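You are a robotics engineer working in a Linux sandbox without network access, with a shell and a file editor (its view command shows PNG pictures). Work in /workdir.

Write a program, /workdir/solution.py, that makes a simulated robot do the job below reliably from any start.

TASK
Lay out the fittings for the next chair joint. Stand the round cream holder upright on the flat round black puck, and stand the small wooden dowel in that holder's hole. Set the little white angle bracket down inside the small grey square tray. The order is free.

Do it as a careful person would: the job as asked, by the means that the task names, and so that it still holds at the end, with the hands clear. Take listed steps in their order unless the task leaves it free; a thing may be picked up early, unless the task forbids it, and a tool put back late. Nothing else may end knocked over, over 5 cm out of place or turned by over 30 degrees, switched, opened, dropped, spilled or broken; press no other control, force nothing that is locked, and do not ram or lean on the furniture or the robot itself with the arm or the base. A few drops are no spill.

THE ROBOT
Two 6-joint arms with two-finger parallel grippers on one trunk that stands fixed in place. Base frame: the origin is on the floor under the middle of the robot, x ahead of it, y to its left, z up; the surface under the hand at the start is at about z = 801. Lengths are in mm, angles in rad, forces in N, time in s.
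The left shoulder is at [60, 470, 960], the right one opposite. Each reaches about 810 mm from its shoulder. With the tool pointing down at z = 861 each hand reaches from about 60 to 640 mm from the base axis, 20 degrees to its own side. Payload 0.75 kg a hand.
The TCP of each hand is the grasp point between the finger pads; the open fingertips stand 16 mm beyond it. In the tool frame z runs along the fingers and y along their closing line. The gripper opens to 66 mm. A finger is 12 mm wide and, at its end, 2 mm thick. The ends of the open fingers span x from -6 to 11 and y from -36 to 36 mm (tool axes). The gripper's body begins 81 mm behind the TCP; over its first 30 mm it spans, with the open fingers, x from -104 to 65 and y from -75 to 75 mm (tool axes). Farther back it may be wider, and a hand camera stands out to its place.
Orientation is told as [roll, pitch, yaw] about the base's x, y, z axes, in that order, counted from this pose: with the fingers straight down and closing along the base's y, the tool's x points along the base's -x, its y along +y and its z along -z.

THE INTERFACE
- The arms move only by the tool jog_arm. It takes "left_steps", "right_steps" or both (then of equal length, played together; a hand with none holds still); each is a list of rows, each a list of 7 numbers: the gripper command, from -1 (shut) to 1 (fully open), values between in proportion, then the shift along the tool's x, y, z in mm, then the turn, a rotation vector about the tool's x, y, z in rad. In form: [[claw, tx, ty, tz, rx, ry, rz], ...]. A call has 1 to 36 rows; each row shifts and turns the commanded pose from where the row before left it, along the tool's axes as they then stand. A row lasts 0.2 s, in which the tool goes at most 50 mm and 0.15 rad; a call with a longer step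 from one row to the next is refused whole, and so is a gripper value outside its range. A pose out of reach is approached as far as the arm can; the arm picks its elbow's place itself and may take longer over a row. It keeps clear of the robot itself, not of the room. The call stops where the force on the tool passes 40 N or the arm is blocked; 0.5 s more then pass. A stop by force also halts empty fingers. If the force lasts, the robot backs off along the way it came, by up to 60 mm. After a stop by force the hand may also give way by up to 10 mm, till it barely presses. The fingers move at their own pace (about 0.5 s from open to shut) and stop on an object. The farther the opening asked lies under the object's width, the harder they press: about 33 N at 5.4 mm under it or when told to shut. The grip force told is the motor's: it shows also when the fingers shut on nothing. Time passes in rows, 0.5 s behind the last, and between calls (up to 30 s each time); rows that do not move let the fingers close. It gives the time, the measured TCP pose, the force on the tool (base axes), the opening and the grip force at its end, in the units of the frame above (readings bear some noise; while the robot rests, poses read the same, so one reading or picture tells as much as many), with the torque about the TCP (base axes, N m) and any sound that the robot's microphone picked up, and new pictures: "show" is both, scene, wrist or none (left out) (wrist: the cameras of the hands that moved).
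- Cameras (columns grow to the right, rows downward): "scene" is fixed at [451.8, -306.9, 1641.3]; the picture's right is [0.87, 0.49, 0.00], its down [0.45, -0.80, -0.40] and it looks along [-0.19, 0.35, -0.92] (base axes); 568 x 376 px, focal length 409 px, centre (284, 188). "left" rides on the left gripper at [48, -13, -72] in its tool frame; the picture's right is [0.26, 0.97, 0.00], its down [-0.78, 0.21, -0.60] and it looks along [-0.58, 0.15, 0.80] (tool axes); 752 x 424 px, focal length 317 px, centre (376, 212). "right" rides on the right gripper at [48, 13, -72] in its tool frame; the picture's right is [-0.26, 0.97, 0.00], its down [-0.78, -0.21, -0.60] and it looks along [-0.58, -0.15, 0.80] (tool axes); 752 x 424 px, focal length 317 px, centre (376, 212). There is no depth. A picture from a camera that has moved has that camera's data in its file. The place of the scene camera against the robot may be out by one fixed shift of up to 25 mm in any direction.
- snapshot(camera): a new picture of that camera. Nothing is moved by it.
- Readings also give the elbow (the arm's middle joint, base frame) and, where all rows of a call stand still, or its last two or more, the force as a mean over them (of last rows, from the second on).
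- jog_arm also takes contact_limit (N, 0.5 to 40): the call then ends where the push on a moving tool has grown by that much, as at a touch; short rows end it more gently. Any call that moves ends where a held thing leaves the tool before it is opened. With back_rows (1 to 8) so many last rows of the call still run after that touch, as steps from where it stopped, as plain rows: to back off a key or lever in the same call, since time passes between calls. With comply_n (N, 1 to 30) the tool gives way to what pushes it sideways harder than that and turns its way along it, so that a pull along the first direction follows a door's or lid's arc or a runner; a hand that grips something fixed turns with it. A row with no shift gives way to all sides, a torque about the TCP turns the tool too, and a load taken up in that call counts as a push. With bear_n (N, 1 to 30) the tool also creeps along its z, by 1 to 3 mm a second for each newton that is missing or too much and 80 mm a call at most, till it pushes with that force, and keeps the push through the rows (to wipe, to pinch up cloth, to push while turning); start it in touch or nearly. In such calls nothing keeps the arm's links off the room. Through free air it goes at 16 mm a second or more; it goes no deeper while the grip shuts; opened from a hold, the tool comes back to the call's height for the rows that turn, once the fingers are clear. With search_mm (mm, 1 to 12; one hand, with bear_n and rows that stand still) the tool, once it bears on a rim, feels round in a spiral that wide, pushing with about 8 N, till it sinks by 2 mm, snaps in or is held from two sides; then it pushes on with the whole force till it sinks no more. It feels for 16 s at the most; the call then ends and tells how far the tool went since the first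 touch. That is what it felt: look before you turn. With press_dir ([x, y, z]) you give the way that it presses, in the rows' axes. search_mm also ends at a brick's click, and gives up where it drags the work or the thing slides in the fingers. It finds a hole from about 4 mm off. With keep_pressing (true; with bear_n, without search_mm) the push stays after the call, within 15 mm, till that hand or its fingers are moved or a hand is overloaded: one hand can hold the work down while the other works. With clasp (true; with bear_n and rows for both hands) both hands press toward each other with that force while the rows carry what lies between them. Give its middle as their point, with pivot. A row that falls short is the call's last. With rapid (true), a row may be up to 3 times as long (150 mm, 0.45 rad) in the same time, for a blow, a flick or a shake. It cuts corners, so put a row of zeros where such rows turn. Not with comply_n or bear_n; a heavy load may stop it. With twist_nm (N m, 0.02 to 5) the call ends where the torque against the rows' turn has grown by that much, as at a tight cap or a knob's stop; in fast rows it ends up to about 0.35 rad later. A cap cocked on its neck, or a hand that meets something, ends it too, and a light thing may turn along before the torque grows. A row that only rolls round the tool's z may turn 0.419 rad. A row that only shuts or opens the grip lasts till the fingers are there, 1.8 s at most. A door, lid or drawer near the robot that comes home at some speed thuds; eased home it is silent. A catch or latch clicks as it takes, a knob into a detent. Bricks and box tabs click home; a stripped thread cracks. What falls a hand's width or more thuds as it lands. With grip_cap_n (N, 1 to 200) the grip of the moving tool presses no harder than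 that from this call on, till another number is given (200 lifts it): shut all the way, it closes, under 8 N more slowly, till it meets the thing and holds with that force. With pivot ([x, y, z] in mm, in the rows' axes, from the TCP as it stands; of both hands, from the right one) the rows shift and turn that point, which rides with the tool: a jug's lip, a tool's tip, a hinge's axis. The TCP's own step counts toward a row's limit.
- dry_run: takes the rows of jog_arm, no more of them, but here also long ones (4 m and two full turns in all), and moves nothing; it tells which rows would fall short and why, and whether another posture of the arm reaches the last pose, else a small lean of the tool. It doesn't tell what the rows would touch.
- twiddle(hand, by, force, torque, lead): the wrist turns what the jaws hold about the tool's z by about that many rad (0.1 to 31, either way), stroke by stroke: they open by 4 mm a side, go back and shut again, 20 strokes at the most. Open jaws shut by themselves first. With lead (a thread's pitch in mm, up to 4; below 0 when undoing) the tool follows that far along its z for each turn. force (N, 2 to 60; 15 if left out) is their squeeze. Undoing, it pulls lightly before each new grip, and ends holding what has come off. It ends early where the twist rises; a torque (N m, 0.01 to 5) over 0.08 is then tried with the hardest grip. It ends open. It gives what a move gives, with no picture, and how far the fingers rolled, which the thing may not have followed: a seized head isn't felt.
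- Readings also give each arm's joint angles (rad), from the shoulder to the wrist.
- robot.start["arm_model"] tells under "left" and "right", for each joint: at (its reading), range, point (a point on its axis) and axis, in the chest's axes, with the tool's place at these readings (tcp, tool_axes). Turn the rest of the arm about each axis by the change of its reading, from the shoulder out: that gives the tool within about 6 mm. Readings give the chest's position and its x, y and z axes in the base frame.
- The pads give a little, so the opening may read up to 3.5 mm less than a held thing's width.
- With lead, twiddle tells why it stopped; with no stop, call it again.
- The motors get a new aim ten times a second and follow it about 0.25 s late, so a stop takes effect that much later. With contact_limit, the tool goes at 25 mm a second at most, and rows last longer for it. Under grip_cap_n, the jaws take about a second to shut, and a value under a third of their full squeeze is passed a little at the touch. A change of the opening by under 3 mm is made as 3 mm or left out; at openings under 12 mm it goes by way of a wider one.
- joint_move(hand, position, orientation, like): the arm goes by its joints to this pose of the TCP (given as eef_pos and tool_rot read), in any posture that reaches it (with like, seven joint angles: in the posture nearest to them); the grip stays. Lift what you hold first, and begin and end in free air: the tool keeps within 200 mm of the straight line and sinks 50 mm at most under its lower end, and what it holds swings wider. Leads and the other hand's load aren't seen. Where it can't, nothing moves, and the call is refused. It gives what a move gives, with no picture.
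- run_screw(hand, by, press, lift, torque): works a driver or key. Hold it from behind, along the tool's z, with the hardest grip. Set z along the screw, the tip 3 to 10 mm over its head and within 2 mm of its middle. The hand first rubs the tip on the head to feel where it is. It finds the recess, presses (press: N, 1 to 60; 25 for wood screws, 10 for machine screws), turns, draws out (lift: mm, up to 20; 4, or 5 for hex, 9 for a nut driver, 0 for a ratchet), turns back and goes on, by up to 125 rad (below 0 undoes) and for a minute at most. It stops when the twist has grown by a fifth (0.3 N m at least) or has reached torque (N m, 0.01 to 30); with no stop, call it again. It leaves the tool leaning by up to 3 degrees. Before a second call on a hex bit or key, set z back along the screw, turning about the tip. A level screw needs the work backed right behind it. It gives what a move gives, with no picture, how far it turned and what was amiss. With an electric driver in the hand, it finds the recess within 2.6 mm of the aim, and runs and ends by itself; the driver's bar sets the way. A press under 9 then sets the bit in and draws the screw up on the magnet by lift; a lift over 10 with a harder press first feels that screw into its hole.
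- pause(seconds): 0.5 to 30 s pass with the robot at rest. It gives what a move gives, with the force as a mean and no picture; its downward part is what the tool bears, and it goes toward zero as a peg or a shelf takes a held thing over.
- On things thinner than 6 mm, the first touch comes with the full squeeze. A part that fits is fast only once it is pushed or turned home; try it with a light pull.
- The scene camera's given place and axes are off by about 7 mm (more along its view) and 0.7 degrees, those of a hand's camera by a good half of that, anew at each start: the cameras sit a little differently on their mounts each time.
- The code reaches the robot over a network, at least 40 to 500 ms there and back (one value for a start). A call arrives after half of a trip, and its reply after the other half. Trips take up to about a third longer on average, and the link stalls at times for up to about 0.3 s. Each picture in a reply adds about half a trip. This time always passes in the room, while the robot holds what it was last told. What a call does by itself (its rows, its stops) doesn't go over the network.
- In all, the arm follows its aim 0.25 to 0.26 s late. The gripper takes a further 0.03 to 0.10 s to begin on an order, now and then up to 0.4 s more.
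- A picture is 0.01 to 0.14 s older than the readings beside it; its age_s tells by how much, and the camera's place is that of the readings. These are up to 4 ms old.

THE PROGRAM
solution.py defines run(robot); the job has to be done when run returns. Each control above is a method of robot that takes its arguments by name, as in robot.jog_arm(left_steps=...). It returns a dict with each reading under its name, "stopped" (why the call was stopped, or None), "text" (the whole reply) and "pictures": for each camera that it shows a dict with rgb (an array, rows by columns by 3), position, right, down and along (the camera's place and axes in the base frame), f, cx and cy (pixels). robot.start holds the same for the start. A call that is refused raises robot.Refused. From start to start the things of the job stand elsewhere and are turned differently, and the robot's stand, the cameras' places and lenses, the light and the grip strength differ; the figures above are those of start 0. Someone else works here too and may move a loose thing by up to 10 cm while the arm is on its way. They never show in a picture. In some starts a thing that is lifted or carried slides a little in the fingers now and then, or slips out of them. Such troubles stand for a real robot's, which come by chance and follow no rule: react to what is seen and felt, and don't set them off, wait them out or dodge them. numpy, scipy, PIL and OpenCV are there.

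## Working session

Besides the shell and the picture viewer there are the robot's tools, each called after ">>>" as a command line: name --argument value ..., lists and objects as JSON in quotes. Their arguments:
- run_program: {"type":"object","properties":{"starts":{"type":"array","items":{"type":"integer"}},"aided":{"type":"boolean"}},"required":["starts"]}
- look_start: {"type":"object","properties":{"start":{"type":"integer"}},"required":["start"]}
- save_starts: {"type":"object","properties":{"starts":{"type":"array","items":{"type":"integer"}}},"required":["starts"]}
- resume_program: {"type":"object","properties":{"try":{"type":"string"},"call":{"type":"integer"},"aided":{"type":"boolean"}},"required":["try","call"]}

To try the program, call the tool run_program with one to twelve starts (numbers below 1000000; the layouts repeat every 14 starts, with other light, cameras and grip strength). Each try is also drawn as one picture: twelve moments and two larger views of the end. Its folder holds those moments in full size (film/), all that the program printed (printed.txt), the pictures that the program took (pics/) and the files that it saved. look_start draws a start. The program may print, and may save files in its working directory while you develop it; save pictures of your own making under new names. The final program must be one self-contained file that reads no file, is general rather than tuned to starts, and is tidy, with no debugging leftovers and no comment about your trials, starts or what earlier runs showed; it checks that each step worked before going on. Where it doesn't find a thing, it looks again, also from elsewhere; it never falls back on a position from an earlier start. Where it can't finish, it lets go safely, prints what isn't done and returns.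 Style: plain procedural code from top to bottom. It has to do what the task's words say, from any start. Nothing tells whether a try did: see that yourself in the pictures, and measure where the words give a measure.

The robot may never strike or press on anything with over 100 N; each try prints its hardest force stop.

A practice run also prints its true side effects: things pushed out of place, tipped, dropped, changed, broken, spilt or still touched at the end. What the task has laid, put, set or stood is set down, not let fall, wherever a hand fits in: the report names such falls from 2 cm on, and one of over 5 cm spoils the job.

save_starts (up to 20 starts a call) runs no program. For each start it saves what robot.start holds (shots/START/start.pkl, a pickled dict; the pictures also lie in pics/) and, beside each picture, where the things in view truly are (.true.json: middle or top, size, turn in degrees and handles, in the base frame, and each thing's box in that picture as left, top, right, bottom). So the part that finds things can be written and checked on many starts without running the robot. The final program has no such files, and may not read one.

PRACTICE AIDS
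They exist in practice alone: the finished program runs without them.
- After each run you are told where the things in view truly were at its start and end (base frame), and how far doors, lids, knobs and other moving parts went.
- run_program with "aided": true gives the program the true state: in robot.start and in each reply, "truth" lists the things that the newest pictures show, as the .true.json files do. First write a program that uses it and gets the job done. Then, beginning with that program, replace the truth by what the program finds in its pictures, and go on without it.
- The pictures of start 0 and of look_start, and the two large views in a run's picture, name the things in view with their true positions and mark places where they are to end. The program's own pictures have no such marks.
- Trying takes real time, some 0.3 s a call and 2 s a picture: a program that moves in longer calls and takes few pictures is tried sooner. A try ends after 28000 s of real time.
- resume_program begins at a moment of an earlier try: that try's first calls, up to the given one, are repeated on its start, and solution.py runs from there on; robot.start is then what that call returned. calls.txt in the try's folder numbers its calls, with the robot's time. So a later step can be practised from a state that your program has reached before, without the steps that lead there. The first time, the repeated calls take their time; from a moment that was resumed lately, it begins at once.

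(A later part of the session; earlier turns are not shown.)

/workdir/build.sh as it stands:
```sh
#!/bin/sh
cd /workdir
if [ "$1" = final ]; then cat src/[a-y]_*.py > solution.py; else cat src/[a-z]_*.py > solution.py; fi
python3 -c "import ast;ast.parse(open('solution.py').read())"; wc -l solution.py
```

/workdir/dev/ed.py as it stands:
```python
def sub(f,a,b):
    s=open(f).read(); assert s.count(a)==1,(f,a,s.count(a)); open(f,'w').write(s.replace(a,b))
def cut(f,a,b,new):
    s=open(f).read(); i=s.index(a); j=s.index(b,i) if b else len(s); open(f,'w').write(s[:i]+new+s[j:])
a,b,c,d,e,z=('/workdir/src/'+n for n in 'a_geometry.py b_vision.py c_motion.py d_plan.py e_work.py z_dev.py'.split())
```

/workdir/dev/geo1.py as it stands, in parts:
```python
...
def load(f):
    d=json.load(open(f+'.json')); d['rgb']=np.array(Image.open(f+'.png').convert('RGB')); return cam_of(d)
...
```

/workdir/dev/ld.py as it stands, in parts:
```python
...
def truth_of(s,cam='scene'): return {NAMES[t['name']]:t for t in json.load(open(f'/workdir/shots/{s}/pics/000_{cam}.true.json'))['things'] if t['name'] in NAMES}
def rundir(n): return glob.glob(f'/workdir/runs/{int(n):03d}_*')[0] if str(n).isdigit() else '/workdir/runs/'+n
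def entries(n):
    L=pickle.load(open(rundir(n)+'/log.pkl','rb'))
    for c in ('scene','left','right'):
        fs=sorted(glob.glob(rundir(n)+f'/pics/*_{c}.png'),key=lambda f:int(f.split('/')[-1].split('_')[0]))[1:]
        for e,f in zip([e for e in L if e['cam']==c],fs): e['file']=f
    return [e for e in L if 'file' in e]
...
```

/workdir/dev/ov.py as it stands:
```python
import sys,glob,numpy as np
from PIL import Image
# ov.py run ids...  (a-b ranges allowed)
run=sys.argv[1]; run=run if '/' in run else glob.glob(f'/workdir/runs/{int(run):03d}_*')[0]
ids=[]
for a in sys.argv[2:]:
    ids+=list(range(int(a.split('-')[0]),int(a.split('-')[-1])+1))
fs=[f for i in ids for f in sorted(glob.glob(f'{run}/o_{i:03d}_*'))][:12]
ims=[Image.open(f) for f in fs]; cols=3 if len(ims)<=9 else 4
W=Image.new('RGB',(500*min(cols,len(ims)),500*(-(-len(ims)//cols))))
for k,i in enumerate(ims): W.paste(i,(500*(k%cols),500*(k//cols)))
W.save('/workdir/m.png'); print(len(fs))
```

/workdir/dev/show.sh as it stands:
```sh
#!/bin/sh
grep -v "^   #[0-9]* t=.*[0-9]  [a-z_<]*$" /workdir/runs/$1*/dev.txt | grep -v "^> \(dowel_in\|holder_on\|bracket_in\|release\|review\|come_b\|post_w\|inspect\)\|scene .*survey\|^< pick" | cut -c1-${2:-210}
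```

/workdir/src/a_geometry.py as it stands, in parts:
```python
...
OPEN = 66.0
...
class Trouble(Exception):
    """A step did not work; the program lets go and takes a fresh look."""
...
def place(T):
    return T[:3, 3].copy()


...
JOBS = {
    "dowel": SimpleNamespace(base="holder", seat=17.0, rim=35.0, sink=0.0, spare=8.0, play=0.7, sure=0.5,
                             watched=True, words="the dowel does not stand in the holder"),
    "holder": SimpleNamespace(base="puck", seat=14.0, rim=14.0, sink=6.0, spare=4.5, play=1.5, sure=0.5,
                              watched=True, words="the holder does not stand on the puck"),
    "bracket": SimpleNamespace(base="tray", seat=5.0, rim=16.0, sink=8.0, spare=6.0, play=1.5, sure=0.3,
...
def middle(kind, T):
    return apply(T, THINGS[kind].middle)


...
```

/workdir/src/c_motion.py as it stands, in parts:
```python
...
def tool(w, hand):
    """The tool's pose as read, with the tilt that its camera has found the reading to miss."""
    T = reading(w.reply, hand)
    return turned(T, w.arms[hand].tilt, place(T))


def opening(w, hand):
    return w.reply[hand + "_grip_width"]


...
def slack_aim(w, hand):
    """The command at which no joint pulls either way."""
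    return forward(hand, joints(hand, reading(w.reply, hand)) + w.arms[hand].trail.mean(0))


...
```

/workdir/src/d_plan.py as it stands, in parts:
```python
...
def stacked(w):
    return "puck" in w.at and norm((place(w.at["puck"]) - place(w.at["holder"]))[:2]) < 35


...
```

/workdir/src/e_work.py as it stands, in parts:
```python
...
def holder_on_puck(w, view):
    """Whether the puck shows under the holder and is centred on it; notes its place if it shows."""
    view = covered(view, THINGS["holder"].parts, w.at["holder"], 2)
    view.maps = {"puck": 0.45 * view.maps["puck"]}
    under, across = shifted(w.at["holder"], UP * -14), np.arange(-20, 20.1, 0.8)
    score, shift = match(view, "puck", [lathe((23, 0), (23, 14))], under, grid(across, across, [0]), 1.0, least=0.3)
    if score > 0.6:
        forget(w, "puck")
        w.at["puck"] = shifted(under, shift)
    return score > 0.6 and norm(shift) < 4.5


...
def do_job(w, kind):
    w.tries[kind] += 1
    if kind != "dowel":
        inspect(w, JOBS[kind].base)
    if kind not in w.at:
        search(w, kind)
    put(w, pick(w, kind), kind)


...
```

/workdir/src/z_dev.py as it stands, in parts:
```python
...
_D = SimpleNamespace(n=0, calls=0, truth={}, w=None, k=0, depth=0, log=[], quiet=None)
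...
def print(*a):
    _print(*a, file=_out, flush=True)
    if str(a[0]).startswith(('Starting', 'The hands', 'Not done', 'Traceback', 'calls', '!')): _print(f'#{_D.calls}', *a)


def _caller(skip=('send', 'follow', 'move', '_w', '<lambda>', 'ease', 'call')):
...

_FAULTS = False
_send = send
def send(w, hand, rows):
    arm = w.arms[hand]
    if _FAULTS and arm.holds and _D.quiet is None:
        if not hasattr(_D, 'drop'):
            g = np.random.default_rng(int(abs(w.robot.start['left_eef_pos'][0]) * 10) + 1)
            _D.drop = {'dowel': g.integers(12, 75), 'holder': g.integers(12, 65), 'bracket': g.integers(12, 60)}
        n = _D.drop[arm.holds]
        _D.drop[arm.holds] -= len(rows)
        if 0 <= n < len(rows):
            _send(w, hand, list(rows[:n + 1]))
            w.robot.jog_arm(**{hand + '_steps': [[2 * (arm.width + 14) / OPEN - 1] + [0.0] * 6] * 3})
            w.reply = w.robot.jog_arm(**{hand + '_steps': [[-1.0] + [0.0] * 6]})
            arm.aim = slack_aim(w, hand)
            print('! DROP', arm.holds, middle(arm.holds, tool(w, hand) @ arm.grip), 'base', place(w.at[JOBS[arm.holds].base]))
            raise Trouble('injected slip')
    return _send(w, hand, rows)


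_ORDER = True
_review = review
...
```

```bash
cd /workdir; dev/show.sh 019_start38 200 | sed -n '/put .* holder/,/pick bracket/p' | head -60
```

```text
> put left holder
  fit #64 holder 0.95 | [ 1.  -1.4  1.2][1.1 0.7 0. ] come_beside<put<do_job
       holder [634.2 173.6 857.4] true [637. 171. 857.] err [-2.8  2.6  0.4]
  find #64 left puck 0.3s 0.98 way 0 [632.2  29.4 806.8] tilt [ 0.1 -0.8  0. ] true [632.  30. 808.] err [ 0.2 -0.6 -1.2] spot<come_beside<put
  find #69 right puck 0.5s 0.97 way 0 [625.6  33.6 799.6] tilt [-2.8 -0.7 -0. ] true [632.  30. 808.] err [-6.4  3.6 -8.4] post_watcher<put<do_job
  fit #71 holder 0.92 #71 holder 0.80 #71 puck 0.98 #71 puck 0.98 | [ 0.8 -0.7 -0.6][-0.2 -0.3  0. ] [-1.7  0.6  1.5][-0.6  0.1 -0.4] [-3.4 -0.4  3.7][-0.6 -0.2 -0.1] watch<put<do_job
       holder [631.1  28.1 846.4] true [634.  28. 846.] err [-2.9  0.1  0.4]
       puck [629.5  29.9 808.5] true [632.  30. 808.] err [-2.5 -0.1  0.5]
   #82 lower [624.1  37.6 843. ] 3.7/18.9 2.8/14.9 1.9/11.9 1.3/10.3 0.7/8.3 0.5/7.9 0.6/8.5 2.0/7.9 2.2/7.7 0.9/7.9 1.1/8.1 F [6.4, -2.5, 2.8] put<do_job
  find #97 left holder 0.1s 0.84 way 0 [630.1  21.5 836. ] tilt [-0.6 -1.9 -0. ] true [634.  26. 833.] err [-3.9 -4.5  3. ] spot<inspect<review
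< dowel_in_holder = False
< holder_on_puck = True
< review = ['dowel', 'bracket']
> pick dowel
  find #103 left holder 0.0s NONE without_others<approach<pick
  find #103 left dowel 0.3s 0.99 way 0 [377.7  94.6 804.7] tilt [-0.   0.8 -0. ] true [380. 100. 805.] err [-2.3 -5.4 -0.3] spot<approach<pick
  fit #106 dowel 1.00 | [-1.2  0.1  0.2][ 0.   0.2 -0.3] refine<pick<do_job
       dowel [377.9  94.8 805.3] true [380. 100. 805.] err [-2.1 -5.2  0.3]
  fit #109 dowel 1.00 | [-1.1  0.4  0.7][-0.  -0.3 -0. ] refine<pick<do_job
       dowel [376.7  95.3 806. ] true [380. 100. 805.] err [-3.3 -4.7  1. ]
   #121 lower [356.5  95.6 810.4] 2.0/19.3 1.4/18.4 1.4/17.9 0.7/16.5 0.9/13.5 1.1/12.2 0.8/9.4 0.5/7.0 1.1/5.8 0.8/5.4 0.7/5.4 0.7/5.3 F [-7.2, 11.4, 13.6] pick<do_job
> put left dowel
  fit #129 dowel 0.96 | [-0.6  1.5  0.1][-1.  -0.6  0. ] come_beside<put<do_job
       dowel [500.1  60.1 894.1] true [503.  59. 897.] err [-2.9  1.1 -2.9]
  find #129 left holder 0.1s 0.76 way 0 [629.7  31.6 831.1] tilt [-0.2 -0.5 -0. ] true [634.  26. 833.] err [-4.3  5.6 -1.9] spot<come_beside<put
  find #132 right holder 0.1s 0.92 way 0 [622.9  25.  833.7] tilt [-1.5 -2.5 -0. ] true [634.  26. 833.] err [-11.1  -1.    0.7] post_watcher<put<do_job
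  fit #134 dowel 0.96 #134 dowel 0.98 #134 holder 0.83 #134 holder 0.93 | [-0.9  1.2  0.6][-0.2  0.1  0. ] [ 2.8 -4.   2.8][0.2 0.2 0.8] [ 0.7 -4.1  4.2][ 0.   0.1 -0.2] watch<put<do_job
       dowel [627.1  31.6 884.1] true [630.  30. 885.] err [-2.9  1.6 -0.9]
       holder [631.8  27.8 832.5] true [634.  26. 833.] err [-2.2  1.8 -0.5]
  fit #136 dowel 0.96 #136 dowel 0.98 #136 holder 0.90 #136 holder 0.93 | [-0.5  0.6  0.3][0.2 0.1 0. ] [-0.6  0.2  0.8][0.  0.  0.4] [-1.   0.2  1.6][-0.   0.1 -0.1] watch<put<do_job
       dowel [631.5  28.  880.3] true [634.  26. 880.] err [-2.5  2.   0.3]
       holder [631.4  27.8 833.4] true [634.  26. 833.] err [-2.6  1.8  0.4]
   #168 lower [628.3  33.5 872.2] 0.5/24.9 1.6/26.1 1.5/23.7 1.0/23.0 0.7/22.4 0.1/22.3 0.3/21.2 0.6/19.0 1.0/17.8 1.2/17.3 1.2/17.3 1.2/17.4 1.2/17.4 1.3/17.5 0.7/16.0 1.1/15.5 1.4/15.1 1.1/13.0 1.3/
  find #182 left holder 0.1s 0.87 way 0 [628.2  22.  837.5] tilt [-0.6 -2.1 -0. ] true [635.  26. 833.] err [-6.8 -4.   4.5] spot<inspect<review
< dowel_in_holder = True
< holder_on_puck = True
< review = ['bracket']
  find #189 right tray 0.5s 0.92 way 0 [ 392.3 -263.8  817. ] tilt [-0.2 -0.  -0. ] true [ 389. -259.  809.] err [ 3.3 -4.8  8. ] spot<inspect<do_job
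> pick bracket
```

```bash
cd /workdir; grep -n "^   #25[0-9] \|^   #26[0-2] " runs/019_start40/dev.txt | cut -c1-170; cat > dev/st2.py <<'E'
from ld import *
D=[]
for run in sorted(r.split('/')[-1] for p in sys.argv[1:] for r in glob.glob('/workdir/runs/'+p+'*')):
    t={}
    L=pickle.load(open(rundir(run)+'/log.pkl','rb'))
    for e in L: t.update(e['truth'])
    if 'holder' in t and 'puck' in t:
        d=np.subtract(t['holder']['centre'],t['puck']['centre']); D.append(d)
        b=np.subtract(t['bracket']['centre'],t['tray']['centre'])
        print(run,d,round(norm(d[:2]),1),'puck',t['puck']['centre'][:2],'| bracket',b)
E
cd dev; python3 st2.py 015 016 017 018 019; python3 ov.py /workdir/runs/019_start40 225 236 242 245 248 290
```

```text
222:   #255 lower [603.4 -19.1 851.7] 6.3/5.3 3.6/5.3 0.9/4.5 0.7/2.8 1.3/1.7 2.3/0.9 1.0/-3.9 F [7.4, 9.5, 0.8] pick<do_job
223:   #256 t=518 r  1 p [604.3 -21.3 846.8] F [-7.8 -7.1  0.4] w 65.9  command<pick<do_job
224:   #257 t=519 r  1 p [604.9 -21.3 847.5] F [-13.7 -16.    3.5] w 40.7  set_opening<pick<do_job
225:   #258 t=520 r  1 p [605.1 -21.1 847.8] F [-12.3 -14.6   2.3] w 40.7  set_opening<pick<do_job
227:   #259 t=522 r  6 p [604.6 -23.  868.5] F [-1.4 -2.8 -8.9] w 40.7  move<travel<let_go
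228:   #260 t=524 r  3 p [606.1 -20.8 880.6] F [17.6 20.6 -7.8] w 40.7  move<travel<let_go
229:   #261 t=525 r  4 p [605.9 -21.1 882.1] F [15.  18.7 -8.5] w 40.7  travel<let_go
230:   #262 t=527 r  3 p [606.  -21.9 860.3] F [-8.5 -7.6  4.8] w 40.7  move<travel<let_go
015_start10 [ 0.  0. 25.] 0.0 puck [632.0, 29.0] | bracket [1. 1. 8.]
015_start11 [ 1.  1. 25.] 1.4 puck [531.0, -70.0] | bracket [ 3. -3.  8.]
015_start12 [ 1.  2. 25.] 2.2 puck [621.0, -35.0] | bracket [ -42. -126.    3.]
015_start13 [ 1. -1. 25.] 1.4 puck [538.0, 83.0] | bracket [ 54. -63.   3.]
015_start14 [ 3.  2. 25.] 3.6 puck [520.0, -93.0] | bracket [1. 0. 8.]
015_start15 [ 2.  0. 25.] 2.0 puck [584.0, 6.0] | bracket [5. 2. 8.]
015_start16 [ 1.  0. 25.] 1.0 puck [528.0, -37.0] | bracket [ 2. -4.  8.]
015_start17 [ 1.  1. 25.] 1.4 puck [623.0, -37.0] | bracket [-2.  1.  8.]
015_start18 [ 1.  0. 25.] 1.0 puck [586.0, 1.0] | bracket [-2.  1.  8.]
015_start7 [ 0. -1. 25.] 1.0 puck [519.0, 22.0] | bracket [1. 1. 8.]
015_start8 [ 0. -1. 25.] 1.0 puck [588.0, -57.0] | bracket [1. 2. 8.]
015_start9 [ 0. -1. 25.] 1.0 puck [555.0, 0.0] | bracket [-2. -1.  8.]
016_start12 [ 3.  1. 25.] 3.2 puck [621.0, -35.0] | bracket [-1. -2.  8.]
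016_start13 [ 1.  0. 25.] 1.0 puck [538.0, 83.0] | bracket [-1.  1.  8.]
016_start19 [ 1.  0. 25.] 1.0 puck [613.0, 81.0] | bracket [-1. -1.  8.]
016_start20 [ 1.  0. 25.] 1.0 puck [515.0, -29.0] | bracket [-1.  1.  8.]
016_start21 [ 1. -1. 25.] 1.4 puck [518.0, 22.0] | bracket [-1.  2.  8.]
016_start22 [ 2.  1. 25.] 2.2 puck [588.0, -57.0] | bracket [-1.  1.  8.]
017_start12 [ 1.  1. 25.] 1.4 puck [621.0, -35.0] | bracket [2. 1. 8.]
017_start20 [ 2.  1. 25.] 2.2 puck [514.0, -28.0] | bracket [2. 0. 8.]
017_start21 [ 1. -1. 25.] 1.4 puck [519.0, 22.0] | bracket [0. 0. 8.]
017_start23 [ 2. -1. 25.] 2.2 puck [555.0, 0.0] | bracket [-1.  0.  8.]
017_start24 [ 2. -2. 25.] 2.8 puck [632.0, 30.0] | bracket [1. 0. 8.]
017_start25 [ 1.  0. 25.] 1.0 puck [531.0, -70.0] | bracket [0. 1. 8.]
017_start26 [ 3.  1. 25.] 3.2 puck [621.0, -35.0] | bracket [2. 0. 8.]
017_start27 [ 1. -2. 25.] 2.2 puck [539.0, 83.0] | bracket [ 2. -1.  8.]
017_start28 [ 2.  0. 25.] 2.0 puck [520.0, -93.0] | bracket [ 0. -2.  8.]
017_start29 [ 1. -1. 25.] 1.4 puck [584.0, 8.0] | bracket [3. 0. 8.]
017_start30 [ 0.  1. 25.] 1.0 puck [528.0, -35.0] | bracket [2. 2. 8.]
017_start31 [ 0.  0. 25.] 0.0 puck [623.0, -37.0] | bracket [ 1. -1.  8.]
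018_start32 [ 0. -2. 25.] 2.0 puck [587.0, 1.0] | bracket [2. 0. 7.]
018_start33 [ 1. -2. 25.] 2.2 puck [613.0, 81.0] | bracket [3. 1. 8.]
018_start34 [ 4.  1. 25.] 4.1 puck [514.0, -29.0] | bracket [8. 3. 8.]
018_start35 [ 1.  0. 25.] 1.0 puck [519.0, 22.0] | bracket [0. 1. 8.]
018_start36 [ 0.  0. 25.] 0.0 puck [588.0, -57.0] | bracket [0. 0. 8.]
018_start37 [-201.  109.   11.] 228.7 puck [555.0, 0.0] | bracket [-131.  -63.    3.]
019_start38 [ 3. -4. 25.] 5.0 puck [632.0, 30.0] | bracket [ 3. -1.  8.]
019_start39 [ 2.  3. 25.] 3.6 puck [531.0, -70.0] | bracket [1. 0. 8.]
019_start40 [ 2.  2. 25.] 2.8 puck [620.0, -34.0] | bracket [2. 1. 8.]
019_start42 [ 2. -1. 25.] 2.2 puck [521.0, -92.0] | bracket [ 1. -2.  8.]
019_start45 [-1.  0. 25.] 1.0 puck [623.0, -38.0] | bracket [0. 1. 8.]
019_start47 [ 2. -1. 25.] 2.2 puck [613.0, 81.0] | bracket [2. 0. 8.]
6
```

View /workdir/m.png

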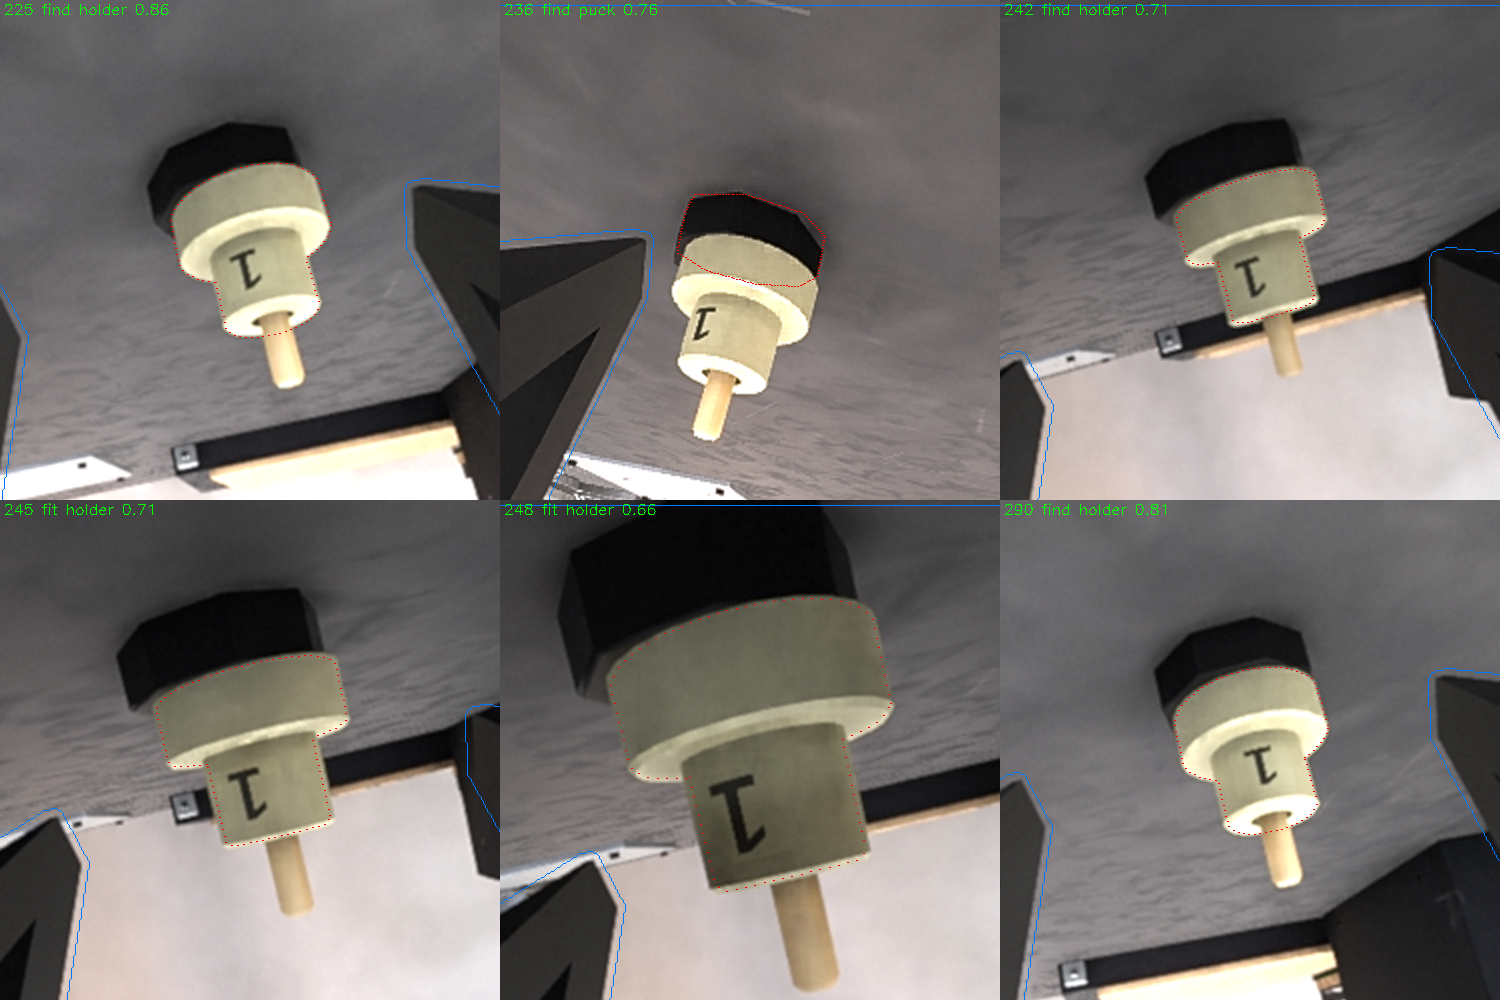

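```bash
cd /workdir/dev; python3 - <<'E'
from ed import *
sub(e,'norm(shift) < 4.5','norm(shift) < 5.5')
sub(e,'''    if kind != "dowel":
        inspect''','''    if kind == "bracket" or kind == "holder" and not stacked(w):
        inspect''')
sub(z,'_ORDER = True','_ORDER = False')
sub(z,'_FAULTS = False','''_FAULTS = False
_EDGE = 'holder'
_follow = follow
def follow(w, hand, path):
    arm = w.arms[hand]
    if _EDGE and arm.holds == _EDGE and 'let_go' not in _caller():
        if not hasattr(_D, 'edge'):
            g = np.random.default_rng(int(abs(w.robot.start['left_eef_pos'][0]) * 10) + 1)
            _D.edge = [g.uniform(12, 45), g.uniform(8, 30)]
        d = [norm((middle(arm.holds, T @ arm.grip) - place(w.at[JOBS[_EDGE].base]))[:2]) for T in path]
        if _D.edge and d[0] > _D.edge[0] > min(d):
            n = next(i for i, x in enumerate(d) if x < _D.edge[0]); _D.edge.pop(0)
            _follow(w, hand, path[:n + 1])
            w.robot.jog_arm(**{hand + '_steps': [[2 * (arm.width + 14) / OPEN - 1] + [0.0] * 6] * 3})
            w.reply = w.robot.jog_arm(**{hand + '_steps': [[-1.0] + [0.0] * 6]})
            arm.aim = slack_aim(w, hand)
            print('! DROP', arm.holds, round(d[n]), middle(arm.holds, tool(w, hand) @ arm.grip), 'w', opening(w, hand))
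            raise Trouble('injected slip')
    return _follow(w, hand, path)
''')
E
cd ..; ./build.sh
```

```text
1400 solution.py
```

>>> run_program --starts '[41,43,44,46,48,49]' --aided true

```text
start 41: the program ran to its end; ended at 618 s after 357 calls; force stops 0; side effects: none; picture: runs/020_start41/film.png
truly, at the start (base frame, mm): dowel holder 1 middle [494.0, -26.0, 819.0], turned -106.0 degrees; locating puck middle [538.0, 83.0, 808.0], turned -82.0 degrees; wooden dowel middle [430.0, 200.0, 805.0], turned -90.0 degrees; hole of dowel holder 1 top [494.0, -26.0, 815.0], turned -106.0 degrees; seat bracket middle [414.0, -86.0, 812.0], turned 43.0 degrees; bracket nest top [360.0, -23.0, 806.0], turned 154.0 degrees; bracket tray middle [360.0, -23.0, 809.0], turned 154.0 degrees
truly, at the end (base frame, mm): dowel holder 1 middle [540.0, 81.0, 833.0], turned -122.0 degrees; locating puck middle [539.0, 81.0, 808.0], turned -82.0 degrees; wooden dowel middle [540.0, 81.0, 849.0], turned 17.0 degrees; hole of dowel holder 1 top [540.0, 81.0, 829.0], turned -122.0 degrees; seat bracket middle [361.0, -22.0, 817.0], turned -27.0 degrees; bracket nest top [360.0, -22.0, 806.0], turned 154.0 degrees; bracket tray middle [360.0, -22.0, 809.0], turned 154.0 degrees
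#147 ! DROP holder 12 [537.5  66.9 854.7] w 6.6
#147 Starting afresh: injected slip.
#194 ! DROP holder 16 [528.5  85.3 847.4] w 24.0
#194 Starting afresh: injected slip.
#357 calls 357 cpu 71

start 43: the program ran to its end; ended at 2236 s after 976 calls; force stops 0; side effects: none; picture: runs/020_start43/film.png
truly, at the start (base frame, mm): dowel holder 1 middle [400.0, 77.0, 819.0], turned -159.0 degrees; locating puck middle [584.0, 7.0, 808.0], turned 131.0 degrees; wooden dowel middle [380.0, 150.0, 805.0], turned -90.0 degrees; hole of dowel holder 1 top [400.0, 77.0, 815.0], turned -159.0 degrees; seat bracket middle [235.0, -171.0, 812.0], turned -83.0 degrees; bracket nest top [396.0, -74.0, 806.0], turned 20.0 degrees; bracket tray middle [396.0, -74.0, 809.0], turned 20.0 degrees
truly, at the end (base frame, mm): dowel holder 1 middle [545.0, -5.0, 826.0], turned 177.0 degrees; locating puck middle [584.0, 8.0, 808.0], turned 131.0 degrees; wooden dowel middle [538.0, -7.0, 841.0], turned 145.0 degrees; hole of dowel holder 1 top [546.0, -4.0, 823.0], turned 177.0 degrees; seat bracket middle [395.0, -76.0, 817.0], turned -69.0 degrees; bracket nest top [395.0, -74.0, 806.0], turned 21.0 degrees; bracket tray middle [395.0, -74.0, 809.0], turned 21.0 degrees
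#148 ! DROP holder 10 [576.8   6.1 841.6] w 25.6
#148 Starting afresh: injected slip.
#224 ! DROP holder 23 [566.  -10.2 848. ] w 0.0
#224 Starting afresh: injected slip.
#294 Starting afresh: the dowel is nowhere to be seen.
#317 Starting afresh: no grip brings the dowel to the holder.
#380 Starting afresh: the holder's pose stays unclear.
#493 Starting afresh: no grip brings the dowel to the holder.
#518 Starting afresh: no grip brings the dowel to the holder.
#557 Starting afresh: the dowel is nowhere to be seen.
#605 Starting afresh: the holder has moved.
#650 Starting afresh: the holder has moved.
#693 Starting afresh: the holder has moved.
#721 Starting afresh: no grip brings the dowel to the holder.
#747 Starting afresh: no grip brings the dowel to the holder.
#772 Starting afresh: no grip brings the dowel to the holder.
#838 Starting afresh: the holder has shifted in the fingers.
#945 Starting afresh: the holder's pose stays unclear.
#976 Not done: the dowel does not stand in the holder.
#976 Not done: the holder does not stand on the puck.
#976 calls 976 cpu 269

start 44: the program ran to its end; ended at 5474 s after 1875 calls; force stops 0; side effects: holder tipped; picture: runs/020_start44/film.png
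truly, at the start (base frame, mm): dowel holder 1 middle [399.0, -82.0, 819.0], turned 19.0 degrees; locating puck middle [528.0, -36.0, 808.0], turned -91.0 degrees; wooden dowel middle [430.0, 100.0, 805.0], turned -90.0 degrees; hole of dowel holder 1 top [399.0, -82.0, 815.0], turned 19.0 degrees; seat bracket middle [381.0, -310.0, 812.0], turned -87.0 degrees; bracket nest top [481.0, -134.0, 806.0], turned -115.0 degrees; bracket tray middle [481.0, -134.0, 809.0], turned -115.0 degrees
truly, at the end (base frame, mm): dowel holder 1 middle [512.0, -94.0, 822.0], turned -24.0 degrees; locating puck middle [528.0, -36.0, 808.0], turned -91.0 degrees; wooden dowel middle [504.0, -112.0, 821.0], turned -24.0 degrees; hole of dowel holder 1 top [513.0, -91.0, 822.0], turned -24.0 degrees; seat bracket middle [381.0, -310.0, 812.0], turned -87.0 degrees; bracket nest top [481.0, -134.0, 806.0], turned -115.0 degrees
#137 ! DROP holder 34 [522.7 -60.6 848.4] w 0.0
#137 Starting afresh: injected slip.
#230 Starting afresh: the holder can't be made out.
#309 Starting afresh: the holder can't be made out.
#388 Starting afresh: the holder can't be made out.
#495 Starting afresh: the holder can't be made out.
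#599 Starting afresh: the holder can't be made out.
#702 Starting afresh: the holder can't be made out.
#807 Starting afresh: the holder can't be made out.
#913 Starting afresh: the holder can't be made out.
#1018 Starting afresh: the holder can't be made out.
#1125 Starting afresh: the holder can't be made out.
#1230 Starting afresh: the holder can't be made out.
#1339 Starting afresh: the holder can't be made out.
#1450 Starting afresh: the holder can't be made out.
#1551 Starting afresh: the holder can't be made out.
#1656 Starting afresh: the holder can't be made out.
#1762 Starting afresh: the holder can't be made out.
#1871 Starting afresh: the holder can't be made out.
#1875 Not done: the holder does not stand on the puck.
#1875 Not done: the bracket is not in the tray.
#1875 calls 1875 cpu 439

start 46: the program ran to its end; ended at 3338 s after 1243 calls; force stops 0; side effects: holder tipped; picture: runs/020_start46/film.png
truly, at the start (base frame, mm): dowel holder 1 middle [390.0, 73.0, 819.0], turned 82.0 degrees; locating puck middle [586.0, 1.0, 808.0], turned -32.0 degrees; wooden dowel middle [430.0, 150.0, 805.0], turned -90.0 degrees; hole of dowel holder 1 top [390.0, 73.0, 815.0], turned 82.0 degrees; seat bracket middle [504.0, -198.0, 812.0], turned -146.0 degrees; bracket nest top [439.0, -18.0, 806.0], turned -62.0 degrees; bracket tray middle [439.0, -18.0, 809.0], turned -62.0 degrees; taped riser block middle [602.0, 562.0, 881.0], turned -90.0 degrees
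truly, at the end (base frame, mm): dowel holder 1 middle [597.0, 62.0, 820.0], turned -23.0 degrees; locating puck middle [586.0, 1.0, 808.0], turned -32.0 degrees; wooden dowel middle [601.0, 81.0, 812.0], turned -14.0 degrees; hole of dowel holder 1 top [596.0, 59.0, 821.0], turned -23.0 degrees; seat bracket middle [504.0, -198.0, 812.0], turned -146.0 degrees; bracket nest top [439.0, -18.0, 806.0], turned -62.0 degrees
#137 ! DROP holder 19 [594.2  21.6 845.3] w 0.0
#137 Starting afresh: injected slip.
#211 Starting afresh: the holder can't be made out.
#278 Starting afresh: the holder can't be made out.
#339 Starting afresh: the holder can't be made out.
#400 Starting afresh: the holder can't be made out.
#467 Starting afresh: the holder can't be made out.
#526 Starting afresh: the holder can't be made out.
#589 Starting afresh: the holder can't be made out.
#658 Starting afresh: the holder can't be made out.
#719 Starting afresh: the holder can't be made out.
#782 Starting afresh: the holder can't be made out.
#849 Starting afresh: the holder can't be made out.
#905 Starting afresh: the holder can't be made out.
#977 Starting afresh: the holder can't be made out.
#1043 Starting afresh: the holder can't be made out.
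#1105 Starting afresh: the holder can't be made out.
#1177 Starting afresh: the holder can't be made out.
#1240 Starting afresh: the holder can't be made out.
#1243 Not done: the holder does not stand on the puck.
#1243 Not done: the bracket is not in the tray.
#1243 calls 1243 cpu 375

start 48: the program ran to its end; ended at 2408 s after 981 calls; force stops 0; side effects: none; picture: runs/020_start48/film.png
truly, at the start (base frame, mm): dowel holder 1 middle [415.0, -61.0, 819.0], turned 33.0 degrees; locating puck middle [514.0, -29.0, 808.0], turned 18.0 degrees; wooden dowel middle [380.0, 150.0, 805.0], turned -90.0 degrees; hole of dowel holder 1 top [415.0, -61.0, 815.0], turned 33.0 degrees; seat bracket middle [340.0, -90.0, 812.0], turned -76.0 degrees; bracket nest top [444.0, -199.0, 806.0], turned 156.0 degrees; bracket tray middle [444.0, -199.0, 809.0], turned 156.0 degrees
truly, at the end (base frame, mm): dowel holder 1 middle [513.0, -35.0, 833.0], turned 66.0 degrees; locating puck middle [514.0, -29.0, 808.0], turned 18.0 degrees; wooden dowel middle [514.0, -35.0, 849.0], turned 35.0 degrees; hole of dowel holder 1 top [513.0, -35.0, 829.0], turned 66.0 degrees; seat bracket middle [445.0, -199.0, 817.0], turned -114.0 degrees; bracket nest top [445.0, -199.0, 806.0], turned 156.0 degrees
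#143 ! DROP holder 41 [493.6 -54.  851.2] w 0.0
#143 Starting afresh: injected slip.
#231 Starting afresh: the dowel is nowhere to be seen.
#296 Starting afresh: the holder can't be made out.
#365 Starting afresh: the holder can't be made out.
#431 Starting afresh: the holder can't be made out.
#493 Starting afresh: the dowel is nowhere to be seen.
#578 Starting afresh: the holder's pose stays unclear.
#640 Starting afresh: the holder's pose stays unclear.
#810 Starting afresh: the dowel is nowhere to be seen.
#889 Starting afresh: the holder's pose stays unclear.
#959 ! DROP holder 15 [508.5 -37.2 845.6] w 6.4
#959 Starting afresh: injected slip.
#981 calls 981 cpu 230

start 49: the program ran to its end; ended at 5338 s after 1973 calls; force stops 0; side effects: holder tipped; picture: runs/020_start49/film.png
truly, at the start (base frame, mm): dowel holder 1 middle [445.0, 120.0, 819.0], turned 10.0 degrees; locating puck middle [519.0, 22.0, 808.0], turned 103.0 degrees; wooden dowel middle [380.0, 150.0, 805.0], turned -90.0 degrees; hole of dowel holder 1 top [445.0, 120.0, 815.0], turned 10.0 degrees; seat bracket middle [357.0, -186.0, 812.0], turned -108.0 degrees; bracket nest top [417.0, -141.0, 806.0], turned 126.0 degrees; bracket tray middle [417.0, -141.0, 809.0], turned 126.0 degrees; taped riser block middle [552.0, 562.0, 881.0], turned -90.0 degrees
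truly, at the end (base frame, mm): dowel holder 1 middle [478.0, 70.0, 820.0], turned 102.0 degrees; locating puck middle [519.0, 22.0, 808.0], turned 103.0 degrees; wooden dowel middle [462.0, 85.0, 812.0], turned 33.0 degrees; hole of dowel holder 1 top [480.0, 68.0, 821.0], turned 102.0 degrees; seat bracket middle [357.0, -186.0, 812.0], turned -108.0 degrees; bracket nest top [417.0, -141.0, 806.0], turned 126.0 degrees; bracket tray middle [417.0, -141.0, 809.0], turned 126.0 degrees
#137 ! DROP holder 36 [496.5  41.1 856. ] w 0.0
#137 Starting afresh: injected slip.
#249 Starting afresh: the holder can't be made out.
#355 Starting afresh: the holder can't be made out.
#460 Starting afresh: the holder can't be made out.
#567 Starting afresh: the holder can't be made out.
#673 Starting afresh: the holder can't be made out.
#779 Starting afresh: the holder can't be made out.
#888 Starting afresh: the holder can't be made out.
#998 Starting afresh: the holder can't be made out.
#1109 Starting afresh: the holder can't be made out.
#1215 Starting afresh: the holder can't be made out.
#1319 Starting afresh: the holder can't be made out.
#1425 Starting afresh: the holder can't be made out.
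#1532 Starting afresh: the holder can't be made out.
#1641 Starting afresh: the holder can't be made out.
#1749 Starting afresh: the holder can't be made out.
#1859 Starting afresh: the holder can't be made out.
#1968 Starting afresh: the holder can't be made out.
#1973 Not done: the holder does not stand on the puck.
#1973 Not done: the bracket is not in the tray.
#1973 calls 1973 cpu 492
```

```bash
cd /workdir/dev; python3 - <<'E'
from ed import *
sub(z,"_EDGE = 'holder'","_EDGE = None")
E
cd ..; ./build.sh final; mkdir -p keep; cp solution.py keep/v1.py
```

```text
1202 solution.py
```

>>> run_program --starts '[100,101,102,103,104,105,106,107,108,109,110,111]'

```text
start 100: the program ran to its end; ended at 448 s after 235 calls; force stops 0; side effects: none; picture: runs/021_start100/film.png
truly, at the start (base frame, mm): dowel holder 1 middle [399.0, -82.0, 819.0], turned 19.0 degrees; locating puck middle [528.0, -36.0, 808.0], turned -91.0 degrees; wooden dowel middle [430.0, 100.0, 805.0], turned -90.0 degrees; hole of dowel holder 1 top [399.0, -82.0, 815.0], turned 19.0 degrees; seat bracket middle [381.0, -310.0, 812.0], turned -87.0 degrees; bracket nest top [481.0, -134.0, 806.0], turned -115.0 degrees; bracket tray middle [481.0, -134.0, 809.0], turned -115.0 degrees; long spacer block middle [570.0, -586.0, 825.0], turned -90.0 degrees
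truly, at the end (base frame, mm): dowel holder 1 middle [529.0, -36.0, 833.0], turned 51.0 degrees; locating puck middle [528.0, -36.0, 808.0], turned -91.0 degrees; wooden dowel middle [529.0, -36.0, 849.0], turned 88.0 degrees; hole of dowel holder 1 top [529.0, -36.0, 829.0], turned 51.0 degrees; seat bracket middle [481.0, -133.0, 817.0], turned -24.0 degrees; bracket nest top [480.0, -134.0, 806.0], turned -115.0 degrees

start 101: the program ran to its end; ended at 443 s after 245 calls; force stops 0; side effects: none; picture: runs/021_start101/film.png
truly, at the start (base frame, mm): dowel holder 1 middle [309.0, 88.0, 819.0], turned 79.0 degrees; locating puck middle [623.0, -37.0, 808.0], turned -105.0 degrees; wooden dowel middle [380.0, 150.0, 805.0], turned -90.0 degrees; hole of dowel holder 1 top [309.0, 88.0, 815.0], turned 79.0 degrees; seat bracket middle [224.0, -194.0, 812.0], turned -95.0 degrees; bracket nest top [407.0, -49.0, 806.0], turned -68.0 degrees; bracket tray middle [407.0, -49.0, 809.0], turned -68.0 degrees
truly, at the end (base frame, mm): dowel holder 1 middle [622.0, -37.0, 833.0], turned 16.0 degrees; locating puck middle [622.0, -37.0, 808.0], turned -106.0 degrees; wooden dowel middle [621.0, -37.0, 849.0], turned 80.0 degrees; hole of dowel holder 1 top [622.0, -37.0, 829.0], turned 16.0 degrees; seat bracket middle [406.0, -47.0, 817.0], turned -67.0 degrees; bracket nest top [406.0, -47.0, 806.0], turned -67.0 degrees

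start 102: the program ran to its end; ended at 454 s after 248 calls; force stops 0; side effects: none; picture: runs/021_start102/film.png
truly, at the start (base frame, mm): dowel holder 1 middle [390.0, 73.0, 819.0], turned 82.0 degrees; locating puck middle [586.0, 1.0, 808.0], turned -32.0 degrees; wooden dowel middle [430.0, 150.0, 805.0], turned -90.0 degrees; hole of dowel holder 1 top [390.0, 73.0, 815.0], turned 82.0 degrees; seat bracket middle [504.0, -198.0, 812.0], turned -146.0 degrees; bracket nest top [439.0, -18.0, 806.0], turned -62.0 degrees; bracket tray middle [439.0, -18.0, 809.0], turned -62.0 degrees
truly, at the end (base frame, mm): dowel holder 1 middle [587.0, 0.0, 833.0], turned 15.0 degrees; locating puck middle [586.0, 1.0, 808.0], turned -32.0 degrees; wooden dowel middle [587.0, -1.0, 849.0], turned -2.0 degrees; hole of dowel holder 1 top [587.0, 0.0, 829.0], turned 15.0 degrees; seat bracket middle [440.0, -16.0, 817.0], turned -62.0 degrees; bracket nest top [439.0, -17.0, 806.0], turned -62.0 degrees

start 103: the program ran to its end; ended at 464 s after 243 calls; force stops 0; side effects: none; picture: runs/021_start103/film.png
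truly, at the start (base frame, mm): dowel holder 1 middle [364.0, 55.0, 819.0], turned 27.0 degrees; locating puck middle [613.0, 81.0, 808.0], turned -166.0 degrees; wooden dowel middle [380.0, 150.0, 805.0], turned -90.0 degrees; hole of dowel holder 1 top [364.0, 55.0, 815.0], turned 27.0 degrees; seat bracket middle [339.0, -168.0, 812.0], turned -24.0 degrees; bracket nest top [400.0, -55.0, 806.0], turned -23.0 degrees; bracket tray middle [400.0, -55.0, 809.0], turned -23.0 degrees; taped riser block middle [552.0, 562.0, 881.0], turned -90.0 degrees
truly, at the end (base frame, mm): dowel holder 1 middle [612.0, 81.0, 833.0], turned 8.0 degrees; locating puck middle [613.0, 81.0, 808.0], turned -166.0 degrees; wooden dowel middle [613.0, 81.0, 849.0], turned 50.0 degrees; hole of dowel holder 1 top [612.0, 81.0, 829.0], turned 8.0 degrees; seat bracket middle [401.0, -53.0, 817.0], turned -22.0 degrees; bracket nest top [400.0, -55.0, 806.0], turned -23.0 degrees

start 104: the program ran to its end; ended at 582 s after 264 calls; force stops 0; side effects: none; picture: runs/021_start104/film.png
truly, at the start (base frame, mm): dowel holder 1 middle [415.0, -61.0, 819.0], turned 33.0 degrees; locating puck middle [514.0, -29.0, 808.0], turned 17.0 degrees; wooden dowel middle [380.0, 150.0, 805.0], turned -90.0 degrees; hole of dowel holder 1 top [415.0, -61.0, 815.0], turned 33.0 degrees; seat bracket middle [340.0, -90.0, 812.0], turned -76.0 degrees; bracket nest top [444.0, -199.0, 806.0], turned 156.0 degrees; bracket tray middle [444.0, -199.0, 809.0], turned 156.0 degrees
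truly, at the end (base frame, mm): dowel holder 1 middle [515.0, -29.0, 833.0], turned 37.0 degrees; locating puck middle [514.0, -29.0, 808.0], turned 18.0 degrees; wooden dowel middle [515.0, -29.0, 849.0], turned -14.0 degrees; hole of dowel holder 1 top [515.0, -29.0, 829.0], turned 37.0 degrees; seat bracket middle [446.0, -200.0, 817.0], turned -115.0 degrees; bracket nest top [445.0, -199.0, 806.0], turned 156.0 degrees
Starting afresh: the bracket has moved.

start 105: the program ran to its end; ended at 480 s after 234 calls; force stops 0; side effects: none; picture: runs/021_start105/film.png
truly, at the start (base frame, mm): dowel holder 1 middle [445.0, 120.0, 819.0], turned 10.0 degrees; locating puck middle [519.0, 22.0, 808.0], turned 103.0 degrees; wooden dowel middle [380.0, 150.0, 805.0], turned -90.0 degrees; hole of dowel holder 1 top [445.0, 120.0, 815.0], turned 10.0 degrees; seat bracket middle [357.0, -186.0, 812.0], turned -109.0 degrees; bracket nest top [417.0, -141.0, 806.0], turned 126.0 degrees; bracket tray middle [417.0, -141.0, 809.0], turned 126.0 degrees; taped riser block middle [552.0, 562.0, 881.0], turned -90.0 degrees
truly, at the end (base frame, mm): dowel holder 1 middle [519.0, 22.0, 833.0], turned -78.0 degrees; locating puck middle [519.0, 23.0, 808.0], turned 104.0 degrees; wooden dowel middle [520.0, 22.0, 849.0], turned -38.0 degrees; hole of dowel holder 1 top [519.0, 22.0, 829.0], turned -78.0 degrees; seat bracket middle [417.0, -141.0, 817.0], turned -144.0 degrees; bracket nest top [417.0, -141.0, 806.0], turned 126.0 degrees; bracket tray middle [417.0, -141.0, 809.0], turned 126.0 degrees

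start 106: the program ran to its end; ended at 516 s after 254 calls; force stops 0; side effects: none; picture: runs/021_start106/film.png
truly, at the start (base frame, mm): dowel holder 1 middle [421.0, 15.0, 819.0], turned -4.0 degrees; locating puck middle [588.0, -57.0, 808.0], turned 24.0 degrees; wooden dowel middle [380.0, 150.0, 805.0], turned -90.0 degrees; hole of dowel holder 1 top [421.0, 15.0, 815.0], turned -4.0 degrees; seat bracket middle [347.0, -75.0, 812.0], turned -44.0 degrees; bracket nest top [439.0, -231.0, 806.0], turned 140.0 degrees; bracket tray middle [439.0, -231.0, 809.0], turned 140.0 degrees
truly, at the end (base frame, mm): dowel holder 1 middle [587.0, -56.0, 833.0], turned 4.0 degrees; locating puck middle [588.0, -57.0, 808.0], turned 24.0 degrees; wooden dowel middle [587.0, -56.0, 849.0], turned -15.0 degrees; hole of dowel holder 1 top [587.0, -56.0, 829.0], turned 4.0 degrees; seat bracket middle [441.0, -231.0, 817.0], turned -40.0 degrees; bracket nest top [439.0, -231.0, 806.0], turned 140.0 degrees; bracket tray middle [439.0, -231.0, 809.0], turned 140.0 degrees
Starting afresh: the bracket has moved.

start 107: the program ran to its end; ended at 480 s after 259 calls; force stops 0; side effects: none; picture: runs/021_start107/film.png
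truly, at the start (base frame, mm): dowel holder 1 middle [354.0, 109.0, 819.0], turned 70.0 degrees; locating puck middle [555.0, 0.0, 808.0], turned 73.0 degrees; wooden dowel middle [430.0, 100.0, 805.0], turned -90.0 degrees; hole of dowel holder 1 top [354.0, 109.0, 815.0], turned 70.0 degrees; seat bracket middle [361.0, -187.0, 812.0], turned -39.0 degrees; bracket nest top [492.0, -124.0, 806.0], turned 94.0 degrees; bracket tray middle [492.0, -124.0, 809.0], turned 94.0 degrees
truly, at the end (base frame, mm): dowel holder 1 middle [556.0, -2.0, 833.0], turned -7.0 degrees; locating puck middle [555.0, 0.0, 808.0], turned 73.0 degrees; wooden dowel middle [557.0, -2.0, 849.0], turned -11.0 degrees; hole of dowel holder 1 top [556.0, -2.0, 829.0], turned -7.0 degrees; seat bracket middle [493.0, -122.0, 817.0], turned -85.0 degrees; bracket nest top [493.0, -123.0, 806.0], turned 94.0 degrees

start 108: the program ran to its end; ended at 448 s after 259 calls; force stops 0; side effects: none; picture: runs/021_start108/film.png
truly, at the start (base frame, mm): dowel holder 1 middle [301.0, 13.0, 819.0], turned 85.0 degrees; locating puck middle [632.0, 30.0, 808.0], turned -34.0 degrees; wooden dowel middle [380.0, 100.0, 805.0], turned -90.0 degrees; hole of dowel holder 1 top [301.0, 13.0, 815.0], turned 85.0 degrees; seat bracket middle [306.0, -198.0, 812.0], turned 72.0 degrees; bracket nest top [389.0, -259.0, 806.0], turned 84.0 degrees; bracket tray middle [389.0, -259.0, 809.0], turned 84.0 degrees
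truly, at the end (base frame, mm): dowel holder 1 middle [631.0, 29.0, 833.0], turned 168.0 degrees; locating puck middle [632.0, 30.0, 808.0], turned -34.0 degrees; wooden dowel middle [631.0, 29.0, 849.0], turned 41.0 degrees; hole of dowel holder 1 top [631.0, 29.0, 829.0], turned 168.0 degrees; seat bracket middle [392.0, -261.0, 817.0], turned 84.0 degrees; bracket nest top [389.0, -259.0, 806.0], turned 84.0 degrees; bracket tray middle [389.0, -259.0, 809.0], turned 84.0 degrees

start 109: the program ran to its end; ended at 422 s after 248 calls; force stops 0; side effects: none; picture: runs/021_start109/film.png
truly, at the start (base frame, mm): dowel holder 1 middle [279.0, 2.0, 819.0], turned 77.0 degrees; locating puck middle [531.0, -70.0, 808.0], turned -124.0 degrees; wooden dowel middle [380.0, 100.0, 805.0], turned -90.0 degrees; hole of dowel holder 1 top [279.0, 2.0, 815.0], turned 77.0 degrees; seat bracket middle [324.0, -216.0, 812.0], turned -2.0 degrees; bracket nest top [414.0, -89.0, 806.0], turned -86.0 degrees; bracket tray middle [414.0, -89.0, 809.0], turned -86.0 degrees
truly, at the end (base frame, mm): dowel holder 1 middle [532.0, -69.0, 833.0], turned 30.0 degrees; locating puck middle [531.0, -70.0, 808.0], turned -124.0 degrees; wooden dowel middle [531.0, -69.0, 849.0], turned -121.0 degrees; hole of dowel holder 1 top [532.0, -69.0, 829.0], turned 30.0 degrees; seat bracket middle [415.0, -89.0, 817.0], turned 6.0 degrees; bracket nest top [414.0, -89.0, 806.0], turned -85.0 degrees

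start 110: the program ran to its end; ended at 468 s after 270 calls; force stops 0; side effects: none; picture: runs/021_start110/film.png
truly, at the start (base frame, mm): dowel holder 1 middle [330.0, 94.0, 819.0], turned -9.0 degrees; locating puck middle [621.0, -35.0, 808.0], turned -6.0 degrees; wooden dowel middle [430.0, 200.0, 805.0], turned -90.0 degrees; hole of dowel holder 1 top [330.0, 94.0, 815.0], turned -9.0 degrees; seat bracket middle [357.0, -174.0, 812.0], turned -90.0 degrees; bracket nest top [399.0, -48.0, 806.0], turned -5.0 degrees; bracket tray middle [399.0, -48.0, 809.0], turned -5.0 degrees
truly, at the end (base frame, mm): dowel holder 1 middle [622.0, -34.0, 833.0], turned -83.0 degrees; locating puck middle [621.0, -35.0, 808.0], turned -6.0 degrees; wooden dowel middle [622.0, -34.0, 849.0], turned -88.0 degrees; hole of dowel holder 1 top [622.0, -34.0, 829.0], turned -83.0 degrees; seat bracket middle [400.0, -48.0, 817.0], turned -5.0 degrees; bracket nest top [399.0, -48.0, 806.0], turned -5.0 degrees

start 111: the program ran to its end; ended at 413 s after 229 calls; force stops 0; side effects: none; picture: runs/021_start111/film.png
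truly, at the start (base frame, mm): dowel holder 1 middle [494.0, -26.0, 819.0], turned -106.0 degrees; locating puck middle [538.0, 83.0, 808.0], turned -82.0 degrees; wooden dowel middle [430.0, 200.0, 805.0], turned -90.0 degrees; hole of dowel holder 1 top [494.0, -26.0, 815.0], turned -106.0 degrees; seat bracket middle [414.0, -86.0, 812.0], turned 43.0 degrees; bracket nest top [360.0, -23.0, 806.0], turned 154.0 degrees; bracket tray middle [360.0, -23.0, 809.0], turned 154.0 degrees
truly, at the end (base frame, mm): dowel holder 1 middle [539.0, 82.0, 833.0], turned -130.0 degrees; locating puck middle [538.0, 82.0, 808.0], turned -82.0 degrees; wooden dowel middle [538.0, 83.0, 849.0], turned -46.0 degrees; hole of dowel holder 1 top [539.0, 82.0, 829.0], turned -130.0 degrees; seat bracket middle [363.0, -22.0, 817.0], turned 64.0 degrees; bracket nest top [360.0, -23.0, 806.0], turned 154.0 degrees; bracket tray middle [360.0, -23.0, 809.0], turned 154.0 degrees
```

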